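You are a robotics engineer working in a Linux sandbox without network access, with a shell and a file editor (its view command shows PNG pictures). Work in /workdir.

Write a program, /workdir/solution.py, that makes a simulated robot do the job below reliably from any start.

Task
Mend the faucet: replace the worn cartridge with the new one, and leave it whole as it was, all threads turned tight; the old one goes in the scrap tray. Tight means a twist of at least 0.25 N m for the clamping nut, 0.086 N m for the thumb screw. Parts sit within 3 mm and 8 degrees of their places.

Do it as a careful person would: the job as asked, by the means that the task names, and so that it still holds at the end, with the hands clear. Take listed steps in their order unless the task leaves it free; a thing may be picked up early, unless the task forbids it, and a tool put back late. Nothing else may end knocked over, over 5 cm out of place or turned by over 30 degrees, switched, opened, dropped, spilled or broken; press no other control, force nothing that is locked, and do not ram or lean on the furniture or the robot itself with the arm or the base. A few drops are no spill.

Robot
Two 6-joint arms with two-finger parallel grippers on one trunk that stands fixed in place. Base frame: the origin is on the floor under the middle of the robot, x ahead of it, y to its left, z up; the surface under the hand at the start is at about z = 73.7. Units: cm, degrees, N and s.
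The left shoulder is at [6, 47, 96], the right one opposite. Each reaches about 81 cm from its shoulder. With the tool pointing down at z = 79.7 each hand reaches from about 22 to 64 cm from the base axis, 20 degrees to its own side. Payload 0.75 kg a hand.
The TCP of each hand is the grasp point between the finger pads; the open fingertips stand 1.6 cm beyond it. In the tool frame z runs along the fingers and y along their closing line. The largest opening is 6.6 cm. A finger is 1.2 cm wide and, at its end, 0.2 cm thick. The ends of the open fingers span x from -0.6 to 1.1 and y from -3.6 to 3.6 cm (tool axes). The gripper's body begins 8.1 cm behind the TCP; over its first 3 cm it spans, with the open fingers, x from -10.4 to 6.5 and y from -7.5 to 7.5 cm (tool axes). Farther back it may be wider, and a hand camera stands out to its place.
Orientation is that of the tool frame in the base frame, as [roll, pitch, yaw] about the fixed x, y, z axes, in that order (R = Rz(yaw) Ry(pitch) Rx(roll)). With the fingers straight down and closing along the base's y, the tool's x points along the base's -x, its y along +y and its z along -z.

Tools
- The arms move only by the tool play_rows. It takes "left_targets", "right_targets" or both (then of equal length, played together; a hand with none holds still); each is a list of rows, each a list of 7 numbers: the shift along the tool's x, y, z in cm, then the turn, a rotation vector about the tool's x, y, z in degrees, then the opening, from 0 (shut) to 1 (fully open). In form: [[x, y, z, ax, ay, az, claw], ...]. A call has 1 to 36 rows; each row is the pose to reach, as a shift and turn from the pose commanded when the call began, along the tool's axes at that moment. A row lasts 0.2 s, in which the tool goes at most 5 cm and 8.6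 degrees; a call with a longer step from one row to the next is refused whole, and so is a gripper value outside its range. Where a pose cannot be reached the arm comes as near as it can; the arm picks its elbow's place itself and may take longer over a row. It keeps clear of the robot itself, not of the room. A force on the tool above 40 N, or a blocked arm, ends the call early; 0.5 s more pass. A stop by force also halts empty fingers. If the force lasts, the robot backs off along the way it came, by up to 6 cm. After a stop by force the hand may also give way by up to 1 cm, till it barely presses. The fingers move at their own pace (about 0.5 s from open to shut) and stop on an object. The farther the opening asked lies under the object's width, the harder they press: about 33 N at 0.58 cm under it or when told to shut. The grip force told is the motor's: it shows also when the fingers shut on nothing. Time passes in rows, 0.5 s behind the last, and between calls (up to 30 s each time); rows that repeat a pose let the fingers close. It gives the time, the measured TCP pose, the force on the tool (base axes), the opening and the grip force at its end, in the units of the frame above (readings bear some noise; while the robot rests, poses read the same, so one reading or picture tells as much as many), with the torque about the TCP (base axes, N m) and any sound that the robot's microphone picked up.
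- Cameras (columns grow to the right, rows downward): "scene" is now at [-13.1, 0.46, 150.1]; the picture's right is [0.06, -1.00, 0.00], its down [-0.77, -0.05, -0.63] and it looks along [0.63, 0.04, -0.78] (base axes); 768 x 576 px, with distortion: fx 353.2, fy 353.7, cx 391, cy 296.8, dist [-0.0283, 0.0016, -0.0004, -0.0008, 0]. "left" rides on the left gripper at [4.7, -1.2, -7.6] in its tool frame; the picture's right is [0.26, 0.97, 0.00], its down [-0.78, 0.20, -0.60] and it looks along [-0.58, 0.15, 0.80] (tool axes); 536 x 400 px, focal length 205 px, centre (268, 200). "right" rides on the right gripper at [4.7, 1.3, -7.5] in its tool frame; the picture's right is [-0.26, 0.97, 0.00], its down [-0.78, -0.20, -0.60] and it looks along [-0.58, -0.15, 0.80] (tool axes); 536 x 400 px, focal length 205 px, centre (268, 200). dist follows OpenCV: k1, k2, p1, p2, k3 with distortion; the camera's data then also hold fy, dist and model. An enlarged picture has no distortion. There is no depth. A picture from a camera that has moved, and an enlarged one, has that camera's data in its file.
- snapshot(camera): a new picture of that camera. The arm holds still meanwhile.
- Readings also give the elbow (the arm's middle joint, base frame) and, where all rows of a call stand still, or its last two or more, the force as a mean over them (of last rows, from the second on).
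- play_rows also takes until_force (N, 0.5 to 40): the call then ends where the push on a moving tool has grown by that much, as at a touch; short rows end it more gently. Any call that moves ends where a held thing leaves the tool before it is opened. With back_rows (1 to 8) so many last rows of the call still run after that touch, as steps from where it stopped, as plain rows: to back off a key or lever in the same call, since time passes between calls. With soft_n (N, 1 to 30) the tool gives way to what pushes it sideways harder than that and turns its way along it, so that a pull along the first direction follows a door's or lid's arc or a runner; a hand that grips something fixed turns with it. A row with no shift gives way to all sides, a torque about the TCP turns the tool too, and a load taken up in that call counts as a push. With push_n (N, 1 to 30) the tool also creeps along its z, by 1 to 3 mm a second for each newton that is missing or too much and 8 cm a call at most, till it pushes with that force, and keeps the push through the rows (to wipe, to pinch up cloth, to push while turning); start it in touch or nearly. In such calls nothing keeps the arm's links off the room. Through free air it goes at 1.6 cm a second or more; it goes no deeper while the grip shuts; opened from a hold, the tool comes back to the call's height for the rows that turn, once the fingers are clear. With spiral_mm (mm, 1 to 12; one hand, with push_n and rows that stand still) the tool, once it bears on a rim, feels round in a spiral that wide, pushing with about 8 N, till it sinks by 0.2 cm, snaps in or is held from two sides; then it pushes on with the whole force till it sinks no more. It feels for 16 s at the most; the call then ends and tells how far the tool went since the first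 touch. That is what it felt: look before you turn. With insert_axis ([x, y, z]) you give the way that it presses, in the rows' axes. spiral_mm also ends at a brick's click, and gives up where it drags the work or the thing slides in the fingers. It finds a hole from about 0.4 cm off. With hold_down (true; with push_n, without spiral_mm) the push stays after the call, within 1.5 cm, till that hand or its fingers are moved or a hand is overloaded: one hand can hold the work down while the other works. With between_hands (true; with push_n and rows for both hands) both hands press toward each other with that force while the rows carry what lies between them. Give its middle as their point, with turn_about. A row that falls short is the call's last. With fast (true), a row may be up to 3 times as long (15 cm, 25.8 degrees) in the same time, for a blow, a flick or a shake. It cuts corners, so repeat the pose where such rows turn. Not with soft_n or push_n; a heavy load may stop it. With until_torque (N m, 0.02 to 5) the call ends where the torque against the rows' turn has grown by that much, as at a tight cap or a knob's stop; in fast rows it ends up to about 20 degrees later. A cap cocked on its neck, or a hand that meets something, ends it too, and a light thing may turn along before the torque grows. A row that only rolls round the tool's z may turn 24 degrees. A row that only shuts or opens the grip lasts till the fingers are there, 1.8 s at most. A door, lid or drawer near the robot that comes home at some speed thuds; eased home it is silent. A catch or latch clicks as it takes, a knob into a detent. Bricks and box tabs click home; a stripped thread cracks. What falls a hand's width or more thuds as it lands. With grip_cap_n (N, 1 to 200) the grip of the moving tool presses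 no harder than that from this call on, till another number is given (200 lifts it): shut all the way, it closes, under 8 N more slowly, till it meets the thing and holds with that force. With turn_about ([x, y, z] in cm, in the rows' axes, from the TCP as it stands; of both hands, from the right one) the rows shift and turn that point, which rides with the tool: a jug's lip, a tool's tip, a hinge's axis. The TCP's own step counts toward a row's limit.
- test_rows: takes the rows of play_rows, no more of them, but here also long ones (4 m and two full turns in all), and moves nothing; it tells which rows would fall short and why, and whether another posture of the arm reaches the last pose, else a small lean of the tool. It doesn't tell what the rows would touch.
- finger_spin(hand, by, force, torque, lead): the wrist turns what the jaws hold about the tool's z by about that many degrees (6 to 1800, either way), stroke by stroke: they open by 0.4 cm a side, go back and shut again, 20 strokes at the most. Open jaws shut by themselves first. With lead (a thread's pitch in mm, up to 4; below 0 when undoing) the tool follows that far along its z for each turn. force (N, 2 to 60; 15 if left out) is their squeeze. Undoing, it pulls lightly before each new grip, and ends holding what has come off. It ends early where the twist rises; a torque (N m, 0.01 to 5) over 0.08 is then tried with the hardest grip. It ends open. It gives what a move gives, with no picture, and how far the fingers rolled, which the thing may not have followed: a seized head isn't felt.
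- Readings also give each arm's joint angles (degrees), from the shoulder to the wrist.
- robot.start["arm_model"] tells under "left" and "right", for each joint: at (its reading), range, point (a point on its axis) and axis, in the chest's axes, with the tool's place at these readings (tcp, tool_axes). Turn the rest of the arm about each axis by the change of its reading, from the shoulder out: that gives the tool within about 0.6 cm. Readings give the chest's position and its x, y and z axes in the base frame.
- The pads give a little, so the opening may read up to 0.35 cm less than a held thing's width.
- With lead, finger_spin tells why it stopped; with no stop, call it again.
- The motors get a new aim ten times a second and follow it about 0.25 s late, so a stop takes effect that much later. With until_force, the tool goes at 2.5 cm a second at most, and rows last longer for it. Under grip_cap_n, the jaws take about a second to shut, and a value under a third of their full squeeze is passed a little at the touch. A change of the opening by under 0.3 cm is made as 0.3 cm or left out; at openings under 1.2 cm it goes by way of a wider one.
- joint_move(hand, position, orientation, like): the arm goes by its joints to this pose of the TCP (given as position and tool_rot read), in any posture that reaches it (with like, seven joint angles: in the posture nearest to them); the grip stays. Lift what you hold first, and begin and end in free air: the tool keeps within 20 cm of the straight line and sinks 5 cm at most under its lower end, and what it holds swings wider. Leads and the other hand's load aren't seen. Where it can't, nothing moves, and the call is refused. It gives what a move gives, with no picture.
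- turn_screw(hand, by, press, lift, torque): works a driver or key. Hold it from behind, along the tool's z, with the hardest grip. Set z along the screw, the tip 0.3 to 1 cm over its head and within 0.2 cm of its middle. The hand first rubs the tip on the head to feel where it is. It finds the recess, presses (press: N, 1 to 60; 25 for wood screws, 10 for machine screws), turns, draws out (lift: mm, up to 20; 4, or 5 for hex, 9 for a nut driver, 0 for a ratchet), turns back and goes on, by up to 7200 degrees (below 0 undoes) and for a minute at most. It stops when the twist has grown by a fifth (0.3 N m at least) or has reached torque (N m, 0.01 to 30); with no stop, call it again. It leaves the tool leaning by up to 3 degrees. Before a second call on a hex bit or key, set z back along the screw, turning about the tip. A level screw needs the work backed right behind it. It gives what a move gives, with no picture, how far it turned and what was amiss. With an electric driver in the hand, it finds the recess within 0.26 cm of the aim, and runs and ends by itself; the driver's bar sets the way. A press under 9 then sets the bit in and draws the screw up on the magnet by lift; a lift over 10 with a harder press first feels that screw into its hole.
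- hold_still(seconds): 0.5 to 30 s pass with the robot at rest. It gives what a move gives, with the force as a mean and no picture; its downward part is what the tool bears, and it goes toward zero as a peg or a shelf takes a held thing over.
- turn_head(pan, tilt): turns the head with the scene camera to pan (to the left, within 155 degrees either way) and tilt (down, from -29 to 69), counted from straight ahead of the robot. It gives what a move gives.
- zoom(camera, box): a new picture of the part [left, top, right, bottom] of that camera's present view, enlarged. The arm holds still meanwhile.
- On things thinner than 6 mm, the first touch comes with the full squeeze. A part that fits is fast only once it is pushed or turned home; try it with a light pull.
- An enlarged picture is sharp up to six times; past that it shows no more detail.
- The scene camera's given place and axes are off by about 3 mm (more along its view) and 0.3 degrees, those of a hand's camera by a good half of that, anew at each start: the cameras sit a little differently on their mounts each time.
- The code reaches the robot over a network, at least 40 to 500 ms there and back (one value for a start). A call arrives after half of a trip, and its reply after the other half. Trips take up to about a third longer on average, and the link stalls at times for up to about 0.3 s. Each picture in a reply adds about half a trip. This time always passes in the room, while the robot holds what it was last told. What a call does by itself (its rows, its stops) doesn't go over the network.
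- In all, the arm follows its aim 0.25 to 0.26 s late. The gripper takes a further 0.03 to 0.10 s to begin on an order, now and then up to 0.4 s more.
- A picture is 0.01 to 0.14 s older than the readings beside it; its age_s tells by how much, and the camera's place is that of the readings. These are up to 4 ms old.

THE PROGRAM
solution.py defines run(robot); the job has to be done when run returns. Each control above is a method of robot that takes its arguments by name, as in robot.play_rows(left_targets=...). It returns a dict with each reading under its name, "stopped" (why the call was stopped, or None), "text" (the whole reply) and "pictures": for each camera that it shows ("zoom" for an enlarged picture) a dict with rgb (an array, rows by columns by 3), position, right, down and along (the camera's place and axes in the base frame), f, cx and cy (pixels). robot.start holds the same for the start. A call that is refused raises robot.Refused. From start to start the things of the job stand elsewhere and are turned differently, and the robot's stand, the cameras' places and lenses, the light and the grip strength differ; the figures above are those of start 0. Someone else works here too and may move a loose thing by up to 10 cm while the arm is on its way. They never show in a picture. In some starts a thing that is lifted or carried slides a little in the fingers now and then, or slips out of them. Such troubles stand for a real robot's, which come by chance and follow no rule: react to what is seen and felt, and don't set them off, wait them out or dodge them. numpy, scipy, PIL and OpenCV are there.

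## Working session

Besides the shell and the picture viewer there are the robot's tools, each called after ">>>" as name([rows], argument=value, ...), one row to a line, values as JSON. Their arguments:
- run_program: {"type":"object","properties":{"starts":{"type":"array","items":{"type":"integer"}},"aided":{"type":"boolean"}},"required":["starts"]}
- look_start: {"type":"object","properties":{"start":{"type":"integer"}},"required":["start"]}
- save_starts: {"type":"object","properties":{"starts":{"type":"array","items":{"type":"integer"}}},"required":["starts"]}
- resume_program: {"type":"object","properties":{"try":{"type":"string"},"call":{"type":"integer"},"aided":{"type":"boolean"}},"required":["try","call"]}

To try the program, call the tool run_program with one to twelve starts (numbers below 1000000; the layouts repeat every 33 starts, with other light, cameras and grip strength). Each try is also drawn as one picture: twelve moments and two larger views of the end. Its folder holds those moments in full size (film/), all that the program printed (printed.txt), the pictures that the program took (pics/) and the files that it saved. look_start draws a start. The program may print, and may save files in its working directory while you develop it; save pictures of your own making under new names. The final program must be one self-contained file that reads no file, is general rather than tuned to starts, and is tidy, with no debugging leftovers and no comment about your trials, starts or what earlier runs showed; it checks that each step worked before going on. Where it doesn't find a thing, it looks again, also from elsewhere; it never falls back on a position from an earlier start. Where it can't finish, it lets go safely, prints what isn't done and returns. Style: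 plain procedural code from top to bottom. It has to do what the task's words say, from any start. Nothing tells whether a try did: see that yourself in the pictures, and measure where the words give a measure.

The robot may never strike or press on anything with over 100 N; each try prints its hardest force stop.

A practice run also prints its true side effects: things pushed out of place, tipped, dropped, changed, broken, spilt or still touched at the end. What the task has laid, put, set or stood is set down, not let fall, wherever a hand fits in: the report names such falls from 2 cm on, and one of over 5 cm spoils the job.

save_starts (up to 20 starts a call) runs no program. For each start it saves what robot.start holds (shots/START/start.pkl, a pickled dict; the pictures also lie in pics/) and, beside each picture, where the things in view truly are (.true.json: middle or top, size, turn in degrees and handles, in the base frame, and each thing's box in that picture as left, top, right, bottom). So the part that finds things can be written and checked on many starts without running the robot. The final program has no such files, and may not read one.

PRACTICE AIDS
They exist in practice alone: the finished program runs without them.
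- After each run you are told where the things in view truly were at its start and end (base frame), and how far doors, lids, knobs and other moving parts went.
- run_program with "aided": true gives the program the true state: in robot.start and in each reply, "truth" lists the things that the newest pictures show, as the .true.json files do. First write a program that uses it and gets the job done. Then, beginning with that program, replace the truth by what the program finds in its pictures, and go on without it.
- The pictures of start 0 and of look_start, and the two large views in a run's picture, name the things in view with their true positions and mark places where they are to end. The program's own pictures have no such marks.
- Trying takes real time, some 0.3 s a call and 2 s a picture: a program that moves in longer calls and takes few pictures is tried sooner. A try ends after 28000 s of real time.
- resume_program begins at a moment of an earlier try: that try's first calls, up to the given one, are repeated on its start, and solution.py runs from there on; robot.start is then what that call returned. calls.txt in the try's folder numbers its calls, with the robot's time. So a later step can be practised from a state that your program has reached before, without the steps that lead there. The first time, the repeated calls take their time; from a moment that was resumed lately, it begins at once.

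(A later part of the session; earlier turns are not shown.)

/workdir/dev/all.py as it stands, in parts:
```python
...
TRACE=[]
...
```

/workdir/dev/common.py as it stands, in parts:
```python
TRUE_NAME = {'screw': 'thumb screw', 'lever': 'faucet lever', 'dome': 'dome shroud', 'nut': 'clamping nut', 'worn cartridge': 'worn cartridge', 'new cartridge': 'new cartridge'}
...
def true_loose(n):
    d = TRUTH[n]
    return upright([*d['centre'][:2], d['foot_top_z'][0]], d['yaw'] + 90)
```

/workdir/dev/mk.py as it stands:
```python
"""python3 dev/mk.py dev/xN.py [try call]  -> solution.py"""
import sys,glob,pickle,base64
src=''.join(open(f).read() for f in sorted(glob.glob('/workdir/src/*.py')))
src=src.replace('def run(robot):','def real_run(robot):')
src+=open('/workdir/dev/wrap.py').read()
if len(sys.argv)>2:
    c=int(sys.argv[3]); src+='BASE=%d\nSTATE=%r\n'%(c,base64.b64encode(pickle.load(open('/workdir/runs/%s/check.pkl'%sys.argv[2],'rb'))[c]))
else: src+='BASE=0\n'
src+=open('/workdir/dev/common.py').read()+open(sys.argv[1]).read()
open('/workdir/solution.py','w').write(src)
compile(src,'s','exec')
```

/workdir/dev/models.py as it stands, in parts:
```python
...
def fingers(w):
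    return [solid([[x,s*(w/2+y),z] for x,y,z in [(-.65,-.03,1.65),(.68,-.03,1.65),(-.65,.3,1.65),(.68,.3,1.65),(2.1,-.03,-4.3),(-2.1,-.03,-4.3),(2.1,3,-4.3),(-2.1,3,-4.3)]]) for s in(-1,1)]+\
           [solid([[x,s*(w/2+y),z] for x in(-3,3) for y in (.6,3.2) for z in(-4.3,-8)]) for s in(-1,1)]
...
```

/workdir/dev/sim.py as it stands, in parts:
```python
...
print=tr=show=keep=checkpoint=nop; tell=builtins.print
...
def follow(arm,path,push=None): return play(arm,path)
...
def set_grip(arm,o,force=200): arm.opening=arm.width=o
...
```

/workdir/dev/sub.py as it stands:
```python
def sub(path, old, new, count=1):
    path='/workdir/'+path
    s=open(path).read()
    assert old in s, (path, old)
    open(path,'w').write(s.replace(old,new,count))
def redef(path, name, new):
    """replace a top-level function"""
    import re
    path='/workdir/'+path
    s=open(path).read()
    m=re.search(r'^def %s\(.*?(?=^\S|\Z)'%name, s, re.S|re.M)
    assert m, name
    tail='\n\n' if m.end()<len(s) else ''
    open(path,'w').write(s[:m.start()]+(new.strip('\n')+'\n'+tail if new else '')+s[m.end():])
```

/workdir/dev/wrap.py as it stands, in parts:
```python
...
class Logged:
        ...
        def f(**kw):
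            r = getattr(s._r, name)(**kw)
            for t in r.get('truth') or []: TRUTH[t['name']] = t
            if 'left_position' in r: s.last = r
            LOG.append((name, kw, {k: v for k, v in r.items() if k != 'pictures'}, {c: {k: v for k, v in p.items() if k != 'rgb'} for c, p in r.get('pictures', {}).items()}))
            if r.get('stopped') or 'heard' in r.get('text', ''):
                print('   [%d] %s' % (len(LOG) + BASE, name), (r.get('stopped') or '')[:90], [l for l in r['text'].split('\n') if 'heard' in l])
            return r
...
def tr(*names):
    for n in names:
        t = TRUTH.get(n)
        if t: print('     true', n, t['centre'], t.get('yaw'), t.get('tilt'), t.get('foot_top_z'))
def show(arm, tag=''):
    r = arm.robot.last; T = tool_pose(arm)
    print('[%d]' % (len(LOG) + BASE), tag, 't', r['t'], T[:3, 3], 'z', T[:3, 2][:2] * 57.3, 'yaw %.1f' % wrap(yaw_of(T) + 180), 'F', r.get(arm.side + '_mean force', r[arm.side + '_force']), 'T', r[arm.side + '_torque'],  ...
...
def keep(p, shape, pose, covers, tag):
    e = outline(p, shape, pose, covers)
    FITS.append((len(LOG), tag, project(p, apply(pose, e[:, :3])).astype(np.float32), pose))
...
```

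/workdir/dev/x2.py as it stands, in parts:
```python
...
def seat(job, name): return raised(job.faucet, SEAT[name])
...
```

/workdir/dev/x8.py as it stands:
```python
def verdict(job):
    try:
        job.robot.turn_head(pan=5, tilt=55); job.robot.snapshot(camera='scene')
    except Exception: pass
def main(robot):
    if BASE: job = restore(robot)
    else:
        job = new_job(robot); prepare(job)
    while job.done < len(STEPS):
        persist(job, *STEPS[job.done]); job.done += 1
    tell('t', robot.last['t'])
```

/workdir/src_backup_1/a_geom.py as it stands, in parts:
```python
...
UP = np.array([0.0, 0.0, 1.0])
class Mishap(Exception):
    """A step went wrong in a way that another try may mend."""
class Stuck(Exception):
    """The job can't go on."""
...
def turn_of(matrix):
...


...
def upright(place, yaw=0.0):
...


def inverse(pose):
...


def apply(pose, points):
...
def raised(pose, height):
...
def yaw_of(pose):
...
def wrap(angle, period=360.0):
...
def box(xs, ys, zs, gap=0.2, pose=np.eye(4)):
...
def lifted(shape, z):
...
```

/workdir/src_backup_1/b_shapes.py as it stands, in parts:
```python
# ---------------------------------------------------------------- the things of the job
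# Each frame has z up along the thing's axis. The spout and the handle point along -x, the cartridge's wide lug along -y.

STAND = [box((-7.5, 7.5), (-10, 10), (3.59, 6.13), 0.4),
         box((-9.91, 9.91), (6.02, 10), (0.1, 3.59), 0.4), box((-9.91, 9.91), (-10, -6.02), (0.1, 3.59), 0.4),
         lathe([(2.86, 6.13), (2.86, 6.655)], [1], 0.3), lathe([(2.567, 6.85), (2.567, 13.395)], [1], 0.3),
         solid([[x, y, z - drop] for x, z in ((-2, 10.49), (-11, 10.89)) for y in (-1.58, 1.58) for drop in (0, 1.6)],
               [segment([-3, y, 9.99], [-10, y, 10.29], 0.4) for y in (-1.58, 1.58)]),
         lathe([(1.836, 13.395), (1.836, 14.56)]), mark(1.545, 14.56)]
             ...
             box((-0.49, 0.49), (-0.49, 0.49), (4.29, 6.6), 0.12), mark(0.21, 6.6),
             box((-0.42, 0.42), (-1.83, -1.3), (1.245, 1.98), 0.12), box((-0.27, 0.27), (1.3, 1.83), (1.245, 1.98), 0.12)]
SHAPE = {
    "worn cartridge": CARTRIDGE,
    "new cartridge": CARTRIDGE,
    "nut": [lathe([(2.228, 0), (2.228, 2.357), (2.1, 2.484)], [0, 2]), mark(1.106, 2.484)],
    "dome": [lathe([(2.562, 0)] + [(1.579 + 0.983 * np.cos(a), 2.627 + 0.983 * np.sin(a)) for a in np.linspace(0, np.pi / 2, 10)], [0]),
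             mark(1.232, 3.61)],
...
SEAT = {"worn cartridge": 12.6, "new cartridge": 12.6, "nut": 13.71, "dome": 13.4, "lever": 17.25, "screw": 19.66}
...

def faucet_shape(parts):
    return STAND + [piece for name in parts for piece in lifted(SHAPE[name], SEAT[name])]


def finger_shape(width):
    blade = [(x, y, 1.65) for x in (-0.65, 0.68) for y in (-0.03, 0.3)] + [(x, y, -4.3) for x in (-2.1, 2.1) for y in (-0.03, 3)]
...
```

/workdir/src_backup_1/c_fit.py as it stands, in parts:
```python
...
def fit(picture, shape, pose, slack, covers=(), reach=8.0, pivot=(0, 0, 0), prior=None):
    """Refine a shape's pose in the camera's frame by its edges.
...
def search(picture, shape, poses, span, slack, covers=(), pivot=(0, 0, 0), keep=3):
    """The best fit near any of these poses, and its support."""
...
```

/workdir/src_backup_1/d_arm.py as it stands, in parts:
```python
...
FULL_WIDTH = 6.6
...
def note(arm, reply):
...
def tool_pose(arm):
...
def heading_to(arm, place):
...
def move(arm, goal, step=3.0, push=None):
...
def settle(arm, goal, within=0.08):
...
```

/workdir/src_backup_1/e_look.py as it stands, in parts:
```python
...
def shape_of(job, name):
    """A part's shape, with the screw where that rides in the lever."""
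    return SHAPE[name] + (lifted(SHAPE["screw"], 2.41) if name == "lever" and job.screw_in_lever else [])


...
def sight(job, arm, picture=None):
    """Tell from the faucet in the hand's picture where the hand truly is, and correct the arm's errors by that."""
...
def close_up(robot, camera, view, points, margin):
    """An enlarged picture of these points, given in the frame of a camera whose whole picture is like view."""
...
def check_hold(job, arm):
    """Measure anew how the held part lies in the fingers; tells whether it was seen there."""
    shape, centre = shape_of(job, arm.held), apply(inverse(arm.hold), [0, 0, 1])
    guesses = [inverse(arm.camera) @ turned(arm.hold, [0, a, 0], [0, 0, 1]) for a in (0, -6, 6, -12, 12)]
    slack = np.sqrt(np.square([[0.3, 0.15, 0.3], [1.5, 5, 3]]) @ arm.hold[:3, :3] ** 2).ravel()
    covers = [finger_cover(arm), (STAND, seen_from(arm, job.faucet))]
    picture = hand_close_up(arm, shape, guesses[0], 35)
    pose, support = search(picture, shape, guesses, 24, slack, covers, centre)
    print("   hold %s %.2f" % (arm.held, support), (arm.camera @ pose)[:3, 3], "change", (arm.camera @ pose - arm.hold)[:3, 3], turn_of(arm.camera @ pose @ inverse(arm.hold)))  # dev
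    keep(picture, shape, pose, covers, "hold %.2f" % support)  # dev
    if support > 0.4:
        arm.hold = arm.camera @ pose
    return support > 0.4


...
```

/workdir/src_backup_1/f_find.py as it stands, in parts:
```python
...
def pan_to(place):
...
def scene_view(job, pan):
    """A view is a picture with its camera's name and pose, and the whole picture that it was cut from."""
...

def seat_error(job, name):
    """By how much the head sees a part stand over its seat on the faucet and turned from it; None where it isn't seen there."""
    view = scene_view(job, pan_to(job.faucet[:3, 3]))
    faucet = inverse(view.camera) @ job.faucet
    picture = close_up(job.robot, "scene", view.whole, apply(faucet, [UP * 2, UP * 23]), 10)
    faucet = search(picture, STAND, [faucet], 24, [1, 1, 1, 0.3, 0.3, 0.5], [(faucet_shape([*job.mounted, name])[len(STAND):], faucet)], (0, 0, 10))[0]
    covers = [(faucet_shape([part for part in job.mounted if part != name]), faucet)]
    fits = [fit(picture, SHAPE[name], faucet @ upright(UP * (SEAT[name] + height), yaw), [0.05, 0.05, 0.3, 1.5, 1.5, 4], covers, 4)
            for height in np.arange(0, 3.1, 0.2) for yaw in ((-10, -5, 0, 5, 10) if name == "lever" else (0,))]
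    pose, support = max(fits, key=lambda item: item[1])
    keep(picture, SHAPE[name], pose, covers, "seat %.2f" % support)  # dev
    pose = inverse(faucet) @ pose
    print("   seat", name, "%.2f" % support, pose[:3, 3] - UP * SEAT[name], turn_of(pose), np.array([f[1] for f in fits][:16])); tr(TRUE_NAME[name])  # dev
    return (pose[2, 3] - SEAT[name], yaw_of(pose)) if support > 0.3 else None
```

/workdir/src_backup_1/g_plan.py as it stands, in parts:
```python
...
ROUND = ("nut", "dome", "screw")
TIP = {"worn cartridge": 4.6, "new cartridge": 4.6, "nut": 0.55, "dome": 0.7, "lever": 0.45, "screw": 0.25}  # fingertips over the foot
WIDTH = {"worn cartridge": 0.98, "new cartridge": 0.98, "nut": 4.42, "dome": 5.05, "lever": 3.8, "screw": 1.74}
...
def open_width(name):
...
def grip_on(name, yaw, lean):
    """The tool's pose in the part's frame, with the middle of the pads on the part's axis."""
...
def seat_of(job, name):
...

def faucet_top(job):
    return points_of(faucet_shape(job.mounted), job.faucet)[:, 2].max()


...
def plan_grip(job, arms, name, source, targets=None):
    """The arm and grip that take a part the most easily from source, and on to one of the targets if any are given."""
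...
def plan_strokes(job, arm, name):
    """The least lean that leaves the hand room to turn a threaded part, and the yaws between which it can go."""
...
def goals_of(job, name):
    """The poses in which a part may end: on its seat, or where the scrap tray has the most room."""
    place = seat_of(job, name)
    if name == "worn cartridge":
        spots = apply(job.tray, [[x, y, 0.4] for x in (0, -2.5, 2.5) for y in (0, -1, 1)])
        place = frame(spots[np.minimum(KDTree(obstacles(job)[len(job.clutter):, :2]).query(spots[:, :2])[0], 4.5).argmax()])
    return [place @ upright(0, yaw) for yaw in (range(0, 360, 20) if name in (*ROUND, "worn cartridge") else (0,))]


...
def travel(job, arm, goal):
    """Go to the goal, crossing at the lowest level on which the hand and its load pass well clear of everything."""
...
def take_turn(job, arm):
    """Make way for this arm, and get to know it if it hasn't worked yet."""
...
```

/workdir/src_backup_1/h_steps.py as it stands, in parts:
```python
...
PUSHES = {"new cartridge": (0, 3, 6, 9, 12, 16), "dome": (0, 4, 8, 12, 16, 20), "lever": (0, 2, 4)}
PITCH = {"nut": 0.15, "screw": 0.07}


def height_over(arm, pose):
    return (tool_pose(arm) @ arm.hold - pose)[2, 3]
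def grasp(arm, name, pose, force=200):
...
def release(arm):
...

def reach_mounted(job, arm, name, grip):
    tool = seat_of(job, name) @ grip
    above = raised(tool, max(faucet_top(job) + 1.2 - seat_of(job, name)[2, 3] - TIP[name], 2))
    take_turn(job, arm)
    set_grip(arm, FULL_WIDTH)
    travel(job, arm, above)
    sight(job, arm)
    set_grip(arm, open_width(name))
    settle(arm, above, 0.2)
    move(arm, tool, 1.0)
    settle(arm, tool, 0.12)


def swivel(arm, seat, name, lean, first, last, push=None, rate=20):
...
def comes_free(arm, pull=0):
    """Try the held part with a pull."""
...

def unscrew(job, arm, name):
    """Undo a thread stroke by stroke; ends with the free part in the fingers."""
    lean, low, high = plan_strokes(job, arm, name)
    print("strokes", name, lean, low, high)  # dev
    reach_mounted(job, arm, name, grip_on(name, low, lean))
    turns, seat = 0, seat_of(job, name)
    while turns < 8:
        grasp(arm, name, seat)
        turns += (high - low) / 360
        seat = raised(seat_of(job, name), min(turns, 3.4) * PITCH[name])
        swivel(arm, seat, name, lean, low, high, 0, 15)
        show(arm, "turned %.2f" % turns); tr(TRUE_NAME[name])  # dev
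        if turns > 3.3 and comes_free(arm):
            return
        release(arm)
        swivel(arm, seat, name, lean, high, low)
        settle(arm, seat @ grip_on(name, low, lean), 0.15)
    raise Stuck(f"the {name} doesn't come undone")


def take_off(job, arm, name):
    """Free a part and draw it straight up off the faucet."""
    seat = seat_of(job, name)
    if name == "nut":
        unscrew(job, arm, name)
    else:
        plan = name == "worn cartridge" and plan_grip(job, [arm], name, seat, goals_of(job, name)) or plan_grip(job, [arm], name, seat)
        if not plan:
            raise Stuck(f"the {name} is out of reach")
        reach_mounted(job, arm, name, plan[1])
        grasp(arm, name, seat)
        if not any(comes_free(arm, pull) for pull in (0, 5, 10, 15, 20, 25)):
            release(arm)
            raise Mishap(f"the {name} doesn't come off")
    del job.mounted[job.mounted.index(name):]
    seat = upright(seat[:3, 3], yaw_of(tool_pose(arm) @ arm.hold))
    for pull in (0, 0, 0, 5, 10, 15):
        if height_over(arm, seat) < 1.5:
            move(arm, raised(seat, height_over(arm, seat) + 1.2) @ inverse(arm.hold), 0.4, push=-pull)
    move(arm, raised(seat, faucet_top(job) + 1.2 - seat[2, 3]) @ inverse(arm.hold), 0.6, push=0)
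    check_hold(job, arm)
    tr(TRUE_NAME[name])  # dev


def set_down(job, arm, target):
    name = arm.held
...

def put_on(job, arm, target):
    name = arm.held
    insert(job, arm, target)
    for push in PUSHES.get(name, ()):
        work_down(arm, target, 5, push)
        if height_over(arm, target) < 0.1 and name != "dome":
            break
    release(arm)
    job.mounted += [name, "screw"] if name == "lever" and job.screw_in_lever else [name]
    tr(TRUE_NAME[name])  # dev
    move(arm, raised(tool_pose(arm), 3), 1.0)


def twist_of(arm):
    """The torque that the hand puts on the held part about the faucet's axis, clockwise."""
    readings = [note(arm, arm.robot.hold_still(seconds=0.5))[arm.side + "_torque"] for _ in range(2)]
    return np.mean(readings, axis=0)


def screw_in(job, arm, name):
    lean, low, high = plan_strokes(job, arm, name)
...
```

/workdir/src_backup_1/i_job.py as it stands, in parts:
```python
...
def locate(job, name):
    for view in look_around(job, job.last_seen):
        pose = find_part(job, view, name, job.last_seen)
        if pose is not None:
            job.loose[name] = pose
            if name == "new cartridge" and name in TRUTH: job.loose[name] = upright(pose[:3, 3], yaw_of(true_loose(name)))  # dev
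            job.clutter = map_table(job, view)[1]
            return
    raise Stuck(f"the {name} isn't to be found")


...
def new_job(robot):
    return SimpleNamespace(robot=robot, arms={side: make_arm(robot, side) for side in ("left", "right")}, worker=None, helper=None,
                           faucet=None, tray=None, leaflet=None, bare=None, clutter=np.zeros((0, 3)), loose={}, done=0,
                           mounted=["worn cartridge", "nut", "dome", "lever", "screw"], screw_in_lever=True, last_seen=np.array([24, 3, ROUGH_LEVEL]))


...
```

```bash
cd /workdir && cat > tmp/ed1.py <<'EOF'
exec(open('/workdir/dev/sub.py').read())
sub('src/b_shapes.py', "The spout and the handle point along -x, the cartridge's wide lug along -y.", "The spout and the handle point along -x, the cartridge's two lugs along y.")
sub('src/b_shapes.py', "box((-0.42, 0.42), (-1.83, -1.3)", "box((-0.27, 0.27), (-1.83, -1.3)")
redef('src/b_shapes.py', 'faucet_shape', '''
def faucet_shape(parts):
    """The stand with these parts on it, each given with its height over its seat."""
    return STAND + [piece for name, height in parts.items() for piece in lifted(SHAPE[name], SEAT[name] + height)]
''')
sub('src/g_plan.py', '"worn cartridge": 4.6, "new cartridge": 4.6', '"worn cartridge": 4.85, "new cartridge": 4.85')
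sub('src/g_plan.py', '''def faucet_top(job):''', '''def place_on_faucet(job, name):
    return raised(seat_of(job, name), job.mounted[name])


def faucet_top(job):''')
sub('src/g_plan.py', '''    return [place @ upright(0, yaw) for yaw in (range(0, 360, 20) if name in (*ROUND, "worn cartridge") else (0,))]''',
 '''    return [place @ upright(0, yaw) for yaw in range(0, 360, {"lever": 360, "new cartridge": 180}.get(name, 20))]''')
redef('src/f_find.py', 'seat_error', '''
def seat_error(job, name):
    """By how much the head sees a part stand over its seat on the faucet and turned from it; None where it isn't seen there."""
    view = scene_view(job, pan_to(job.faucet[:3, 3]))
    faucet, others = inverse(view.camera) @ job.faucet, {part: height for part, height in job.mounted.items() if part != name}
    picture = close_up(job.robot, "scene", view.whole, apply(faucet, [UP * 2, UP * 23]), 10)
    covers = [(faucet_shape({**others, name: 0})[len(STAND):], faucet)]
    faucet = search(picture, STAND, [faucet], 24, [1, 1, 1, 0.3, 0.3, 0.5], covers, (0, 0, 10))[0]
    covers = [(faucet_shape(others), faucet)]
    fits = [fit(picture, SHAPE[name], faucet @ upright(UP * (SEAT[name] + height), yaw), [0.05, 0.05, 0.3, 1.5, 1.5, 4], covers, 4)
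            for height in np.arange(0, 3.1, 0.2) for yaw in ((-10, -5, 0, 5, 10) if name == "lever" else (0,))]
    pose, support = max(fits, key=lambda item: item[1])
    keep(picture, SHAPE[name], pose, covers, "seat %.2f" % support)  # dev
    pose = inverse(faucet) @ pose
    print("   seat", name, "%.2f" % support, pose[:3, 3] - UP * SEAT[name], turn_of(pose), np.array([f[1] for f in fits][:16])); tr(TRUE_NAME[name])  # dev
    return (pose[2, 3] - SEAT[name], yaw_of(pose)) if support > 0.3 else None
''')
sub('src/e_look.py', '''    if support > 0.4:
        job.loose[name] = upright(apply(pose, UP * (TIP[name] + 1)) - UP * (TIP[name] + 1), yaw_of(pose))
    return support > 0.4''', '''    if support > 0.33:
        job.loose[name] = upright(apply(pose, UP * (TIP[name] + 1)) - UP * (TIP[name] + 1), yaw_of(pose))
    return support > 0.33''')
H='src/h_steps.py'
sub(H, '''PITCH = {"nut": 0.15, "screw": 0.07}
''', '''PITCH = {"nut": 0.15, "screw": 0.07}
THREAD_TURNS = 3.3
TIGHT = {"nut": 0.25, "screw": 0.086}  # N m
''')
redef(H, 'reach_mounted', '''
def reach_mounted(job, arm, name, grip):
    place = place_on_faucet(job, name)
    above = raised(place @ grip, max(faucet_top(job) + 1.2 - place[2, 3] - TIP[name], 2))
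    take_turn(job, arm)
    set_grip(arm, FULL_WIDTH)
    travel(job, arm, above)
    sight(job, arm)
    set_grip(arm, open_width(name))
    settle(arm, above, 0.2)
    move(arm, place @ grip, 1.0)
    settle(arm, place @ grip, 0.12)
''')
redef(H, 'unscrew', '''
def unscrew(job, arm, name):
    """Undo a thread stroke by stroke; ends with the free part in the fingers."""
    lean, low, high = plan_strokes(job, arm, name)
    print("strokes", name, lean, low, high)  # dev
    reach_mounted(job, arm, name, grip_on(name, low, lean))
    turns = job.mounted[name] / PITCH[name]
    while turns < 2.5 * THREAD_TURNS:
        grasp(arm, name, place_on_faucet(job, name))
        turns += (high - low) / 360
        job.mounted[name] = min(turns, THREAD_TURNS) * PITCH[name]
        place = place_on_faucet(job, name)
        swivel(arm, place, name, lean, low, high, 0, 15)
        show(arm, "turned %.2f" % turns); tr(TRUE_NAME[name])  # dev
        if turns > THREAD_TURNS and comes_free(arm, 1):
            return
        release(arm)
        swivel(arm, place, name, lean, high, low)
        settle(arm, place @ grip_on(name, low, lean), 0.15)
    raise Stuck(f"the {name} doesn't come undone")
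''')
redef(H, 'take_off', '''
def take_off(job, arm, name):
    """Free a part and draw it straight up off the faucet."""
    place = place_on_faucet(job, name)
    if name in PITCH and job.mounted[name] < THREAD_TURNS * PITCH[name] + 0.2:
        unscrew(job, arm, name)
    else:
        plan = name == "worn cartridge" and plan_grip(job, [arm], name, place, goals_of(job, name)) or plan_grip(job, [arm], name, place)
        if not plan:
            raise Stuck(f"the {name} is out of reach")
        reach_mounted(job, arm, name, plan[1])
        grasp(arm, name, place)
        if not any(comes_free(arm, pull) for pull in (1, 5, 10, 15, 20, 25)):
            release(arm)
            raise Mishap(f"the {name} doesn't come off")
    for part in list(job.mounted)[list(job.mounted).index(name):]:
        del job.mounted[part]
    place = upright(place[:3, 3], yaw_of(tool_pose(arm) @ arm.hold))
    for pull in (0, 0, 0, 5, 10, 15):
        if height_over(arm, place) < 1.5:
            move(arm, raised(place, height_over(arm, place) + 1.2) @ inverse(arm.hold), 0.4, push=-pull)
    move(arm, raised(place, faucet_top(job) + 1.2 - place[2, 3]) @ inverse(arm.hold), 0.6, push=0)
    check_hold(job, arm)
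    tr(TRUE_NAME[name])  # dev
''')
sub(H, '''    job.mounted += [name, "screw"] if name == "lever" and job.screw_in_lever else [name]
''', '''    mount(job, name, THREAD_TURNS * PITCH.get(name, 0))
''')
sub(H, '''def put_on(job''', '''def mount(job, name, height):
    job.mounted[name] = height
    if name == "lever" and job.screw_in_lever:
        job.mounted["screw"] = max(height, THREAD_TURNS * PITCH["screw"])


def put_on(job''')
redef(H, 'twist_of', '''
def twist_of(arm):
    """The torque that the wrist's last joint puts on the held part about the vertical, clockwise."""
    axis = tool_pose(arm)[:3, 2]
    readings = [arm.torque] + [note(arm, arm.robot.hold_still(seconds=0.5))[arm.side + "_torque"] for _ in range(2)]
    return float(np.mean(readings, axis=0) @ axis / axis[2])
''')
redef(H, 'screw_in', '''
def pull_tight(job, arm, name, lean, first, last):
    """One stroke in small steps with a firm grip; gives the highest twist beyond what the empty hand reads."""
    place, step = seat_of(job, name), {"nut": 2.5, "screw": 5}[name]
    swivel(arm, place, name, lean, first, first - step)
    idle, twist = twist_of(arm), 0
    grasp(arm, name, place, 32)
    for yaw in np.arange(first - step, last + step, -step)[:18]:
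        swivel(arm, place, name, lean, yaw, yaw - step, 0)
        twist = max(twist, twist_of(arm) - idle)
        show(arm, "tight idle %.3f twist %.3f lag %s" % (idle, twist, TRACE[-1][4] - TRACE[-1][5])); tr(TRUE_NAME[name])  # dev
        if twist > 1.7 * TIGHT[name]:
            break
    release(arm)
    return twist


def screw_in(job, arm, name):
    """Run a thread down with a light grip that slips once it is home, then pull it tight."""
    lean, low, high = plan_strokes(job, arm, name)
    print("strokes", name, lean, low, high)  # dev
    reach_mounted(job, arm, name, grip_on(name, high, lean))
    turns_left = job.mounted[name] / PITCH[name]
    while turns_left > -2:
        place = place_on_faucet(job, name)
        twist = pull_tight(job, arm, name, lean, high, low) if turns_left <= 0 else 0
        if twist > 1.3 * TIGHT[name]:
            move(arm, raised(tool_pose(arm), 2), 1.0)
            return
        if turns_left > 0:
            grasp(arm, name, place, 12)
            swivel(arm, place, name, lean, high, low, 3, 15)
            show(arm, "in %.2f lag %s" % (turns_left, (TRACE[-1][4] - TRACE[-1][5]))); tr(TRUE_NAME[name])  # dev
            release(arm)
        turns_left -= (high - low) / 360
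        job.mounted[name] = max(turns_left, 0) * PITCH[name]
        swivel(arm, place, name, lean, low + (yaw_of(inverse(place) @ tool_pose(arm)) + 190 - low) % 360 - 10, high)
        settle(arm, place @ grip_on(name, high, lean), 0.15)
    raise Mishap(f"the {name} doesn't get tight")
''')
J='src/i_job.py'
sub(J, '''            if name == "new cartridge" and name in TRUTH: job.loose[name] = upright(pose[:3, 3], yaw_of(true_loose(name)))  # dev
''', '''            print("located", name, pose[:3, 3], turn_of(pose)); tr(TRUE_NAME[name])  # dev
''')
sub(J, '''mounted=["worn cartridge", "nut", "dome", "lever", "screw"], screw_in_lever=True, last_seen''', '''mounted=dict.fromkeys(["worn cartridge", "nut", "dome", "lever", "screw"], 0.0),
                           screw_in_lever=True, last_seen''')
EOF
python3 tmp/ed1.py && python3 dev/mk.py dev/x8.py && grep -n "mounted" src/*.py | grep -v "def \|faucet_shape(job.mounted)" | cut -c1-170; timeout 500 python3 dev/sim.py 0 4
```

```text
src/f_find.py:193:    faucet, others = inverse(view.camera) @ job.faucet, {part: height for part, height in job.mounted.items() if part != name}
src/g_plan.py:26:    return raised(seat_of(job, name), job.mounted[name])
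src/h_steps.py:86:    reach_mounted(job, arm, name, grip_on(name, low, lean))
src/h_steps.py:87:    turns = job.mounted[name] / PITCH[name]
src/h_steps.py:91:        job.mounted[name] = min(turns, THREAD_TURNS) * PITCH[name]
src/h_steps.py:106:    if name in PITCH and job.mounted[name] < THREAD_TURNS * PITCH[name] + 0.2:
src/h_steps.py:112:        reach_mounted(job, arm, name, plan[1])
src/h_steps.py:117:    for part in list(job.mounted)[list(job.mounted).index(name):]:
src/h_steps.py:118:        del job.mounted[part]
src/h_steps.py:183:    job.mounted[name] = height
src/h_steps.py:185:        job.mounted["screw"] = max(height, THREAD_TURNS * PITCH["screw"])
src/h_steps.py:228:    reach_mounted(job, arm, name, grip_on(name, high, lean))
src/h_steps.py:229:    turns_left = job.mounted[name] / PITCH[name]
src/h_steps.py:242:        job.mounted[name] = max(turns_left, 0) * PITCH[name]
src/i_job.py:37:    if name in job.mounted:
src/i_job.py:50:    if name in job.mounted or job.worker.held == name:
src/i_job.py:120:                           mounted=dict.fromkeys(["worn cartridge", "nut", "dome", "lever", "screw"], 0.0),
0 47 (180) scr:L0 lev:L0 @42,34 dom:L0 @54,32 (180) nut:L0 @46,44 wor:L18 @34,-10 new:L0 nut:L0 dom:L0 lev:L0 3s
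4 61 (100) scr:R25 lev:R25 @52,-54 dom:R18 @33,-40 (110) nut:R25 @42,-44 wor:R18 @28,-23 new:R18 nut:R25 dom:R18 lev:R18 3s
```

```bash
cd /workdir && cat > tmp/ed2.py <<'EOF'
exec(open('/workdir/dev/sub.py').read())
H='src/h_steps.py'
redef(H, 'swivel', '''
def swivel(arm, place, name, lean, last, push=None):
    """Swing the hand round a part's axis to this yaw."""
    middle = heading_to(arm, place[:3, 3]) - yaw_of(place)
    first = middle + wrap(yaw_of(inverse(place) @ tool_pose(arm)) + 180 - middle)
    count = int(abs(last - first) / (8 if lean else 20 if push is None else 15)) + 1
    follow(arm, [place @ grip_on(name, yaw, lean) for yaw in np.linspace(first, last, count + 1)[1:]], push)
''')
sub(H, "swivel(arm, place, name, lean, low, high, 0, 15)", "swivel(arm, place, name, lean, high, 0)")
sub(H, "swivel(arm, place, name, lean, high, low)\n", "swivel(arm, place, name, lean, low)\n")
sub(H, "swivel(arm, place, name, lean, first, first - step)", "swivel(arm, place, name, lean, first - step)")
sub(H, "swivel(arm, place, name, lean, yaw, yaw - step, 0)", "swivel(arm, place, name, lean, yaw - step, 0)")
sub(H, "swivel(arm, place, name, lean, high, low, 3, 15)", "swivel(arm, place, name, lean, low, 3)")
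sub(H, "swivel(arm, place, name, lean, low + (yaw_of(inverse(place) @ tool_pose(arm)) + 190 - low) % 360 - 10, high)", "swivel(arm, place, name, lean, high)")
EOF
python3 tmp/ed2.py && python3 dev/mk.py dev/x8.py && timeout 500 python3 dev/sim.py 0 10 48 58 19 24
```

```text
0 47 (180) scr:L0 lev:L0 @42,34 dom:L0 @54,32 (180) nut:L0 @46,44 wor:L18 @34,-10 new:L0 nut:L0 dom:L0 lev:L0 2s
10 56 (140) scr:L10 lev:L10 @45,26 dom:L10 @48,36 (160) nut:L10 @56,23 wor:L10 @28,12 wor:R25 @34,-26 new:L25 nut:L10 dom:L10 lev:L10 9s
48 64 (100) scr:L44 lev:L25 @63,26 dom:L25 @63,40 (100) nut:L38 @74,30 wor:L32 @36,-15 new:R0 @34,-1 new:L25 nut:L32 dom:L25 lev:L25 2s
58 66 (100) scr:R50 lev:R44 @40,-14 dom:R32 @46,-22 (90) nut:R44 @42,8 wor:R32 @30,-23 new:R32 nut:R32 dom:R32 lev:R44 2s
19 49 (180) scr:L0 lev:L0 @42,30 dom:L0 @52,34 (180) nut:L0 @33,36 wor:L0 @27,-6 wor:R0 @39,-22 new:L10 nut:L0 dom:L0 lev:L0 33s
24 50 (180) scr:L0 lev:L0 @44,30 dom:L0 @54,34 (180) nut:L0 @33,35 wor:L0 @28,-4 wor:R0 @43,-22 new:L10 nut:L0 dom:L0 lev:L0 23s
```

>>> run_program(starts=[4,7,10,19,25,48,58,2], aided=true)

```text
start 4: the program ran to its end; ended at 1048 s after 592 calls; force stops 0; side effects: none; picture: runs/031_start4/film.png
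truly, at the start (base frame, cm): new cartridge middle [43.4, -14.9, 76.5], turned -100.0 degrees; faucet lever middle [43.8, 0.0, 92.0], turned -126.0 degrees; dome shroud middle [46.5, -2.0, 88.4], turned -126.0 degrees; thumb screw middle [46.5, -2.0, 93.0], turned -126.0 degrees; scrap top [28.3, -23.1, 73.6], turned -146.0 degrees; scrap tray middle [28.3, -23.1, 74.6], turned -146.0 degrees; leaflet middle [57.1, -21.5, 86.5], turned -125.0 degrees
truly, at the end (base frame, cm): faucet lever middle [43.7, 0.1, 92.0], turned -127.0 degrees; dome shroud middle [46.5, -2.0, 88.4], turned -131.0 degrees; thumb screw middle [46.5, -2.0, 93.0], turned -26.0 degrees; worn cartridge middle [29.6, -23.2, 77.0], turned -109.0 degrees; scrap top [28.3, -23.1, 73.6], turned -146.0 degrees; scrap tray middle [28.3, -23.1, 74.6], turned -146.0 degrees
t 1047.4
calls 592 pictures 59 real 1018 s

start 7: the program ran to its end; ended at 379 s after 225 calls; force stops 0; side effects: none; picture: runs/031_start7/film.png
truly, at the start (base frame, cm): new cartridge middle [34.1, 4.7, 76.6], turned 155.0 degrees; faucet lever middle [34.9, 18.9, 92.1], turned -87.0 degrees; dome shroud middle [38.2, 19.1, 88.5], turned -87.0 degrees; thumb screw middle [38.2, 19.1, 93.1], turned -87.0 degrees; scrap top [37.8, -13.0, 73.7], turned 3.0 degrees; scrap tray middle [37.8, -13.0, 74.7], turned 3.0 degrees; drilled block middle [22.3, 38.3, 74.4], turned -87.0 degrees; leaflet middle [64.5, -2.3, 86.6], turned -85.0 degrees
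truly, at the end (base frame, cm): new cartridge middle [38.3, 19.0, 89.2], turned 92.0 degrees; faucet lever middle [36.8, 37.1, 74.9], turned -43.0 degrees; clamping nut middle [44.1, 50.3, 74.6], turned 8.0 degrees; dome shroud middle [51.2, 41.0, 75.1], turned -55.0 degrees; thumb screw middle [39.2, 39.5, 75.9], turned 135.0 degrees; worn cartridge middle [38.5, -13.4, 77.0], turned -150.0 degrees; scrap top [37.8, -13.0, 73.7], turned 3.0 degrees; drilled block middle [22.3, 38.3, 74.4], turned -87.0 degrees
truly, parts that move: dehumidifier switch turns from 0 (shut) to 50 (open) degrees: -0 at the start, -0 to -0 on the way, -0 at the end
[220] MISHAP the nut slipped out of the fingers
Traceback (most recent call last):
  File "solution.py", line 1412, in run
    try: main(Logged(robot))
         ~~~~^^^^^^^^^^^^^^^
  File "solution.py", line 1435, in main
    persist(job, *STEPS[job.done]); job.done += 1
    ~~~~~~~^^^^^^^^^^^^^^^^^^^^^^^
  File "solution.py", line 1335, in persist
    if step(job, name):
       ~~~~^^^^^^^^^^^
  File "solution.py", line 1298, in deliver
    arm = fetch(job, name, arms, goals)
  File "solution.py", line 1277, in fetch
    raise Stuck(f"the {name} lies out of reach")
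<run_path>.Stuck: the nut lies out of reach

calls 225 pictures 34 real 353 s

start 10: the program ran to its end; ended at 977 s after 489 calls; force stops 0; side effects: none; picture: runs/031_start10/film.png
truly, at the start (base frame, cm): new cartridge middle [32.3, -13.7, 77.1], turned -71.0 degrees; faucet lever middle [39.3, 5.2, 92.5], turned -102.0 degrees; dome shroud middle [42.5, 4.5, 88.9], turned -102.0 degrees; thumb screw middle [42.5, 4.5, 93.5], turned -102.0 degrees; scrap top [34.0, -26.4, 74.2], turned -12.0 degrees; drilled block middle [31.9, 27.1, 74.9], turned -102.0 degrees; scrap tray middle [34.0, -26.4, 75.2], turned -12.0 degrees; leaflet middle [59.5, -15.4, 87.0], turned -101.0 degrees
truly, at the end (base frame, cm): faucet lever middle [39.2, 5.2, 92.5], turned -103.0 degrees; dome shroud middle [42.5, 4.5, 88.9], turned -117.0 degrees; thumb screw middle [42.5, 4.5, 93.5], turned 11.0 degrees; worn cartridge middle [35.2, -26.5, 77.5], turned 171.0 degrees; scrap top [34.0, -26.4, 74.2], turned -12.0 degrees; dehumidifier switch middle [37.3, -56.8, 73.0], turned to -0.0 degrees (shut 0.0, open 50.0); drilled block middle [31.9, 27.1, 74.9], turned -102.0 degrees; scrap tray middle [34.0, -26.4, 75.2], turned -12.0 degrees
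truly, parts that move: dehumidifier switch turns from 0 (shut) to 50 (open) degrees: -0 at the start, -0 to -0 on the way, -0 at the end
t 976.0
calls 489 pictures 65 real 902 s

start 19: the program ran to its end; ended at 890 s after 459 calls; force stops 0; side effects: none; picture: runs/031_start19/film.png
truly, at the start (base frame, cm): new cartridge middle [32.5, -6.6, 76.4], turned -177.0 degrees; faucet lever middle [35.1, 9.6, 91.9], turned -85.0 degrees; dome shroud middle [38.4, 9.9, 88.3], turned -85.0 degrees; thumb screw middle [38.4, 9.9, 92.9], turned -85.0 degrees; scrap top [39.4, -22.2, 73.5], turned 5.0 degrees; drilled block middle [21.6, 28.4, 74.2], turned -85.0 degrees; scrap tray middle [39.4, -22.2, 74.5], turned 5.0 degrees; leaflet middle [63.6, -0.3, 86.4], turned -90.0 degrees
truly, at the end (base frame, cm): faucet lever middle [35.1, 9.6, 91.9], turned -85.0 degrees; dome shroud middle [38.4, 9.8, 88.4], turned -37.0 degrees; thumb screw middle [38.4, 9.9, 92.9], turned 92.0 degrees; worn cartridge middle [39.9, -22.0, 76.8], turned -12.0 degrees; scrap top [39.4, -22.2, 73.5], turned 5.0 degrees; drilled block middle [21.6, 28.4, 74.2], turned -85.0 degrees; dehumidifier switch middle [51.4, -50.2, 72.4], turned to -0.0 degrees (shut 0.0, open 50.0); scrap tray middle [39.4, -22.2, 74.5], turned 5.0 degrees
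truly, parts that move: dehumidifier switch turns from 0 (shut) to 50 (open) degrees: -0 at the start, -0 to -0 on the way, -0 at the end
t 889.1
calls 459 pictures 65 real 819 s

start 25: the program ran to its end; ended at 329 s after 182 calls; force stops 0; side effects: none; picture: runs/031_start25/film.png
truly, at the start (base frame, cm): new cartridge middle [22.5, 9.4, 76.8], turned -124.0 degrees; faucet lever middle [36.2, 16.9, 92.3], turned -91.0 degrees; dome shroud middle [39.6, 16.8, 88.7], turned -91.0 degrees; thumb screw middle [39.6, 16.8, 93.3], turned -91.0 degrees; scrap top [37.1, -15.1, 73.9], turned -1.0 degrees; scrap tray middle [37.1, -15.1, 74.9], turned -1.0 degrees; drilled block middle [24.9, 37.1, 74.6], turned -91.0 degrees; leaflet middle [63.4, -4.2, 86.8], turned -90.0 degrees
truly, at the end (base frame, cm): new cartridge middle [22.5, 9.4, 76.8], turned -124.0 degrees; faucet lever middle [39.9, 35.8, 75.1], turned -45.0 degrees; clamping nut middle [36.3, 47.0, 74.8], turned 13.0 degrees; worn cartridge middle [37.8, -15.6, 77.2], turned -91.0 degrees; scrap top [37.1, -15.1, 73.9], turned -1.0 degrees; scrap tray middle [37.1, -15.1, 74.9], turned -1.0 degrees; leaflet middle [63.4, -4.2, 86.8], turned -90.0 degrees; dehumidifier switch middle [46.0, -44.3, 72.8], turned to -0.0 degrees (shut 0.0, open 50.0)
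truly, parts that move: dehumidifier switch turns from 0 (shut) to 50 (open) degrees: -0 at the start, -0 to -0 on the way, -0 at the end
Traceback (most recent call last):
  File "solution.py", line 1412, in run
    try: main(Logged(robot))
         ~~~~^^^^^^^^^^^^^^^
  File "solution.py", line 1435, in main
    persist(job, *STEPS[job.done]); job.done += 1
    ~~~~~~~^^^^^^^^^^^^^^^^^^^^^^^
  File "solution.py", line 1335, in persist
    if step(job, name):
       ~~~~^^^^^^^^^^^
  File "solution.py", line 1298, in deliver
    arm = fetch(job, name, arms, goals)
  File "solution.py", line 1277, in fetch
    raise Stuck(f"the {name} lies out of reach")
<run_path>.Stuck: the new cartridge lies out of reach

calls 182 pictures 34 real 320 s

start 48: the program ran to its end; ended at 205 s after 140 calls; force stops 0; side effects: none; picture: runs/031_start48/film.png
truly, at the start (base frame, cm): new cartridge middle [48.9, -7.7, 78.0], turned -68.0 degrees; faucet lever middle [52.4, 8.0, 93.4], turned -121.0 degrees; dome shroud middle [55.3, 6.3, 89.8], turned -121.0 degrees; thumb screw middle [55.3, 6.3, 94.4], turned -121.0 degrees; scrap top [36.3, -15.3, 75.1], turned 27.0 degrees; scrap tray middle [36.3, -15.3, 76.1], turned 27.0 degrees; leaflet middle [61.0, -24.6, 88.0], turned -134.0 degrees
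truly, at the end (base frame, cm): new cartridge middle [48.9, -7.7, 78.0], turned -68.0 degrees; faucet lever middle [52.4, 7.9, 93.3], turned -120.0 degrees; dome shroud middle [55.3, 6.3, 89.8], turned -121.0 degrees; thumb screw middle [55.3, 6.3, 94.5], turned 145.0 degrees; scrap top [36.3, -15.3, 75.1], turned 27.0 degrees; drilled block middle [52.6, 31.1, 75.8], turned -121.0 degrees; leaflet middle [61.0, -24.6, 88.0], turned -134.0 degrees; scrap tray middle [36.3, -15.3, 76.1], turned 27.0 degrees; dehumidifier switch middle [30.4, -49.9, 73.9], turned to -0.0 degrees (shut 0.0, open 50.0); humidity dial middle [19.2, -70.0, 73.7], turned to 0.0 degrees (shut 0.0, open 180.0)
truly, parts that move: dehumidifier switch turns from 0 (shut) to 50 (open) degrees: -0 at the start, -0 to -0 on the way, -0 at the end; humidity dial turns from 0 (shut) to 180 (open) degrees: 0 at the start, 0 to 0 on the way, 0 at the end
[29] MISHAP the fingers didn't get hold of the screw
[37] MISHAP the fingers didn't get hold of the screw
[45] MISHAP the fingers didn't get hold of the screw
[53] MISHAP the fingers didn't get hold of the screw
[64] MISHAP the fingers didn't get hold of the screw
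[73] MISHAP the fingers didn't get hold of the screw
[98] MISHAP the fingers didn't get hold of the screw
[118] MISHAP the fingers didn't get hold of the screw
[126] MISHAP the fingers didn't get hold of the screw
[140] MISHAP the fingers didn't get hold of the screw
Traceback (most recent call last):
  File "solution.py", line 1412, in run
    try: main(Logged(robot))
         ~~~~^^^^^^^^^^^^^^^
  File "solution.py", line 1435, in main
    persist(job, *STEPS[job.done]); job.done += 1
    ~~~~~~~^^^^^^^^^^^^^^^^^^^^^^^
  File "solution.py", line 1343, in persist
    raise Stuck("too many tries failed")
<run_path>.Stuck: too many tries failed

calls 140 pictures 19 real 197 s

start 58: the program ran to its end; ended at 1389 s after 771 calls; force stops 0; side effects: none; picture: runs/031_start58/film.png
truly, at the start (base frame, cm): new cartridge middle [36.9, 4.7, 76.9], turned -169.0 degrees; faucet lever middle [51.9, 0.2, 92.4], turned -136.0 degrees; dome shroud middle [54.2, -2.2, 88.8], turned -136.0 degrees; thumb screw middle [54.2, -2.2, 93.4], turned -136.0 degrees; scrap top [29.9, -23.0, 74.0], turned -46.0 degrees; scrap tray middle [29.9, -23.0, 75.0], turned -46.0 degrees; leaflet middle [56.2, -33.9, 86.9], turned -135.0 degrees
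truly, at the end (base frame, cm): new cartridge middle [54.3, -2.1, 89.5], turned -135.0 degrees; faucet lever middle [52.0, 0.2, 92.4], turned -136.0 degrees; dome shroud middle [54.2, -2.2, 88.9], turned -110.0 degrees; thumb screw middle [54.2, -2.2, 93.4], turned -15.0 degrees; worn cartridge middle [30.7, -22.8, 77.4], turned -70.0 degrees; scrap top [29.9, -23.0, 74.0], turned -46.0 degrees; leaflet middle [56.2, -33.9, 86.9], turned -135.0 degrees; scrap tray middle [29.9, -23.0, 75.0], turned -46.0 degrees
[543] MISHAP the fingers didn't get hold of the screw
[560] MISHAP the fingers didn't get hold of the screw
[606] MISHAP the fingers didn't get hold of the screw
[624] MISHAP the fingers didn't get hold of the screw
[740] MISHAP the fingers didn't get hold of the screw
t 1388.0
calls 771 pictures 63 real 1543 s

start 2: the program ran to its end; ended at 767 s after 429 calls; force stops 0; side effects: none; picture: runs/031_start2/film.png
truly, at the start (base frame, cm): new cartridge middle [33.4, -5.7, 76.8], turned -103.0 degrees; faucet lever middle [37.1, 8.1, 92.3], turned -92.0 degrees; dome shroud middle [40.4, 8.0, 88.7], turned -92.0 degrees; thumb screw middle [40.4, 8.0, 93.3], turned -92.0 degrees; scrap top [45.3, -10.3, 73.9], turned 33.0 degrees; scrap tray middle [45.3, -10.3, 74.9], turned 33.0 degrees
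truly, at the end (base frame, cm): faucet lever middle [37.0, 8.1, 92.3], turned -93.0 degrees; dome shroud middle [40.4, 8.0, 88.7], turned -111.0 degrees; thumb screw middle [40.4, 8.0, 93.3], turned 86.0 degrees; worn cartridge middle [45.2, -10.6, 77.3], turned -149.0 degrees; scrap top [45.3, -10.3, 73.9], turned 33.0 degrees; drilled block middle [26.1, 28.5, 74.6], turned -92.0 degrees; dehumidifier switch middle [45.6, -53.3, 72.8], turned to -0.0 degrees (shut 0.0, open 50.0)
truly, parts that move: dehumidifier switch turns from 0 (shut) to 50 (open) degrees: -0 at the start, -0 to -0 on the way, -0 at the end
t 765.8
calls 429 pictures 58 real 698 s
```

```bash
cd /workdir; for s in 4 10 19 58 2; do echo == $s; grep -E "tight idle|strokes" runs/031_start$s/dev.txt | sed -E 's/ t [0-9.]+ .* T / T /' | awk '{printf "%s|", ($1=="strokes")? "\n"$0"\n" : $4" "$6}' ; echo; grep "   seat" runs/031_start$s/dev.txt | cut -c1-75; done
```

```text
== 4

strokes screw 25 34 134
|
strokes nut 25 29 139
|
strokes nut 25 29 139
|-0.032 0.334|-0.032 0.441|
strokes screw 25 34 134
|0.009 0.112|0.009 0.112|0.009 0.112|0.009 0.122|0.009 0.122|0.009 0.122|0.009 0.122|0.009 0.122|0.009 0.167|
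   seat new cartridge 0.63 [ 0.01 -0.01  0.41] [-1.35 -1.19 -1.72] [0.46 0.
   seat nut 0.64 [-0.02 -0.    0.54] [ 0.41 -0.51 -0.01] [0.32 0.64 0.64 0.
   seat nut 0.66 [-0.01  0.01  0.1 ] [ 0.56 -0.15 -0.  ] [0.65 0.66 0.65 0.
   seat dome 0.75 [-0.   -0.01  0.16] [ 0.69 -0.93 -0.  ] [0.72 0.75 0.75 0
   seat lever 0.64 [ 0.01 -0.01  0.18] [ 0.18 -2.86 -0.29] [0.37 0.4  0.64 
   seat screw 0.60 [ 0.01 -0.01  0.08] [-0.32 -0.1   0.01] [0.6  0.6  0.6  
== 10

strokes screw 10 -112 38
|
strokes nut 10 -117 38
|
strokes nut 10 -117 38
|0.027 0.317|0.027 0.317|0.027 0.318|0.027 0.506|
strokes screw 10 -102 28
|0.036 0.113|0.036 0.131|0.036 0.167|
   seat new cartridge 0.61 [-0.    0.01  0.16] [ 0.13 -1.19 -1.31] [0.61 0.
   seat nut 0.70 [-0.   -0.02  0.52] [0.28 0.06 0.01] [0.39 0.69 0.69 0.7  
   seat nut 0.68 [-0.    0.01  0.06] [ 0.22 -0.08 -0.  ] [0.68 0.68 0.68 0.
   seat dome 0.66 [-0.   -0.    0.12] [ 0.23 -1.06  0.03] [0.66 0.66 0.66 0
   seat lever 0.68 [ 0.02 -0.06  0.11] [ 0.12 -2.3  -1.01] [0.39 0.43 0.67 
   seat screw 0.68 [ 0.01 -0.02  0.05] [-0.49  0.15  0.01] [0.68 0.68 0.68 
== 19

strokes screw 0 -144 36
|
strokes nut 0 -144 36
|
strokes nut 0 -144 36
|-0.011 0.368|-0.011 0.594|
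strokes screw 0 -144 36
|0.006 0.170|
   seat new cartridge 0.58 [ 0.01 -0.01  0.1 ] [-0.97  0.68  3.61] [0.58 0.
   seat nut 0.60 [ 0.   -0.01  0.51] [-0.2  -0.21  0.  ] [0.34 0.6  0.6  0.
   seat nut 0.59 [-0.    0.01  0.08] [ 0.07 -0.61 -0.01] [0.59 0.59 0.58 0.
   seat dome 0.76 [ 0.01 -0.02  0.14] [ 0.1  -0.37 -0.02] [0.76 0.76 0.76 0
   seat lever 0.63 [0.02 0.02 0.04] [ 0.06 -0.72  0.03] [0.36 0.38 0.63 0.4
   seat screw 0.47 [-0.    0.01  0.05] [-0.1  -0.41 -0.  ] [0.47 0.47 0.22 
== 58

strokes screw 50 39 139
|
strokes nut 44 44 134
|
strokes nut 44 44 134
|0.009 0.164|0.009 0.316|0.009 0.336|0.009 0.349|0.009 0.642|
strokes screw 50 44 134
|
strokes screw 50 44 134
|
strokes screw 50 44 134
|
strokes screw 50 44 134
|
strokes screw 50 44 134
|0.062 0.000|0.062 0.000|0.062 0.000|0.062 0.000|0.062 0.000|0.062 0.000|0.062 0.000|0.062 0.023|0.062 0.023|0.062 0.023|0.062 0.023|0.062 0.023|0.062 0.023|0.062 0.023|0.062 0.023|0.062 0.032|
strokes screw 50 44 134
|0.132 0.191|
   seat new cartridge 0.70 [-0.    0.01  0.19] [-0.59 -0.29  0.38] [0.7  0.
   seat nut 0.64 [-0.01 -0.01  0.53] [ 0.32 -0.47  0.  ] [0.25 0.64 0.64 0.
   seat nut 0.62 [-0.02 -0.    0.11] [ 0.57 -0.25  0.01] [0.62 0.61 0.62 0.
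   seat dome 0.78 [ 0.01 -0.02  0.16] [ 0.4  -0.4   0.01] [0.77 0.77 0.78 0
   seat lever 0.71 [ 0.02 -0.01  0.1 ] [ 0.52 -1.66  1.43] [0.41 0.41 0.71 
   seat screw 0.66 [0.01 0.   0.08] [ 0.04 -0.1   0.  ] [0.66 0.66 0.66 0.4
== 2

strokes screw 0 -136 44
|
strokes nut 0 -136 44
|
strokes nut 0 -136 44
|0.070 0.210|0.070 0.446|
strokes screw 0 -136 44
|0.001 0.159|
   seat new cartridge 0.66 [0.01 0.01 0.19] [ 2.35 -0.59 -0.35] [0.66 0.66 
   seat nut 0.59 [ 0.01 -0.03  0.52] [ 0.36 -0.35  0.01] [0.36 0.59 0.58 0.
   seat nut 0.63 [-0.02  0.    0.12] [ 0.36 -0.81  0.  ] [0.63 0.63 0.63 0.
   seat dome 0.72 [-0.01 -0.01  0.14] [ 0.3  -1.02 -0.01] [0.7  0.71 0.71 0
   seat lever 0.64 [ 0.01 -0.04  0.13] [ 0.42 -2.15 -0.41] [0.37 0.41 0.64 
   seat screw 0.45 [ 0.   -0.    0.04] [ 0.35  0.1  -0.  ] [0.45 0.45 0.44 
```

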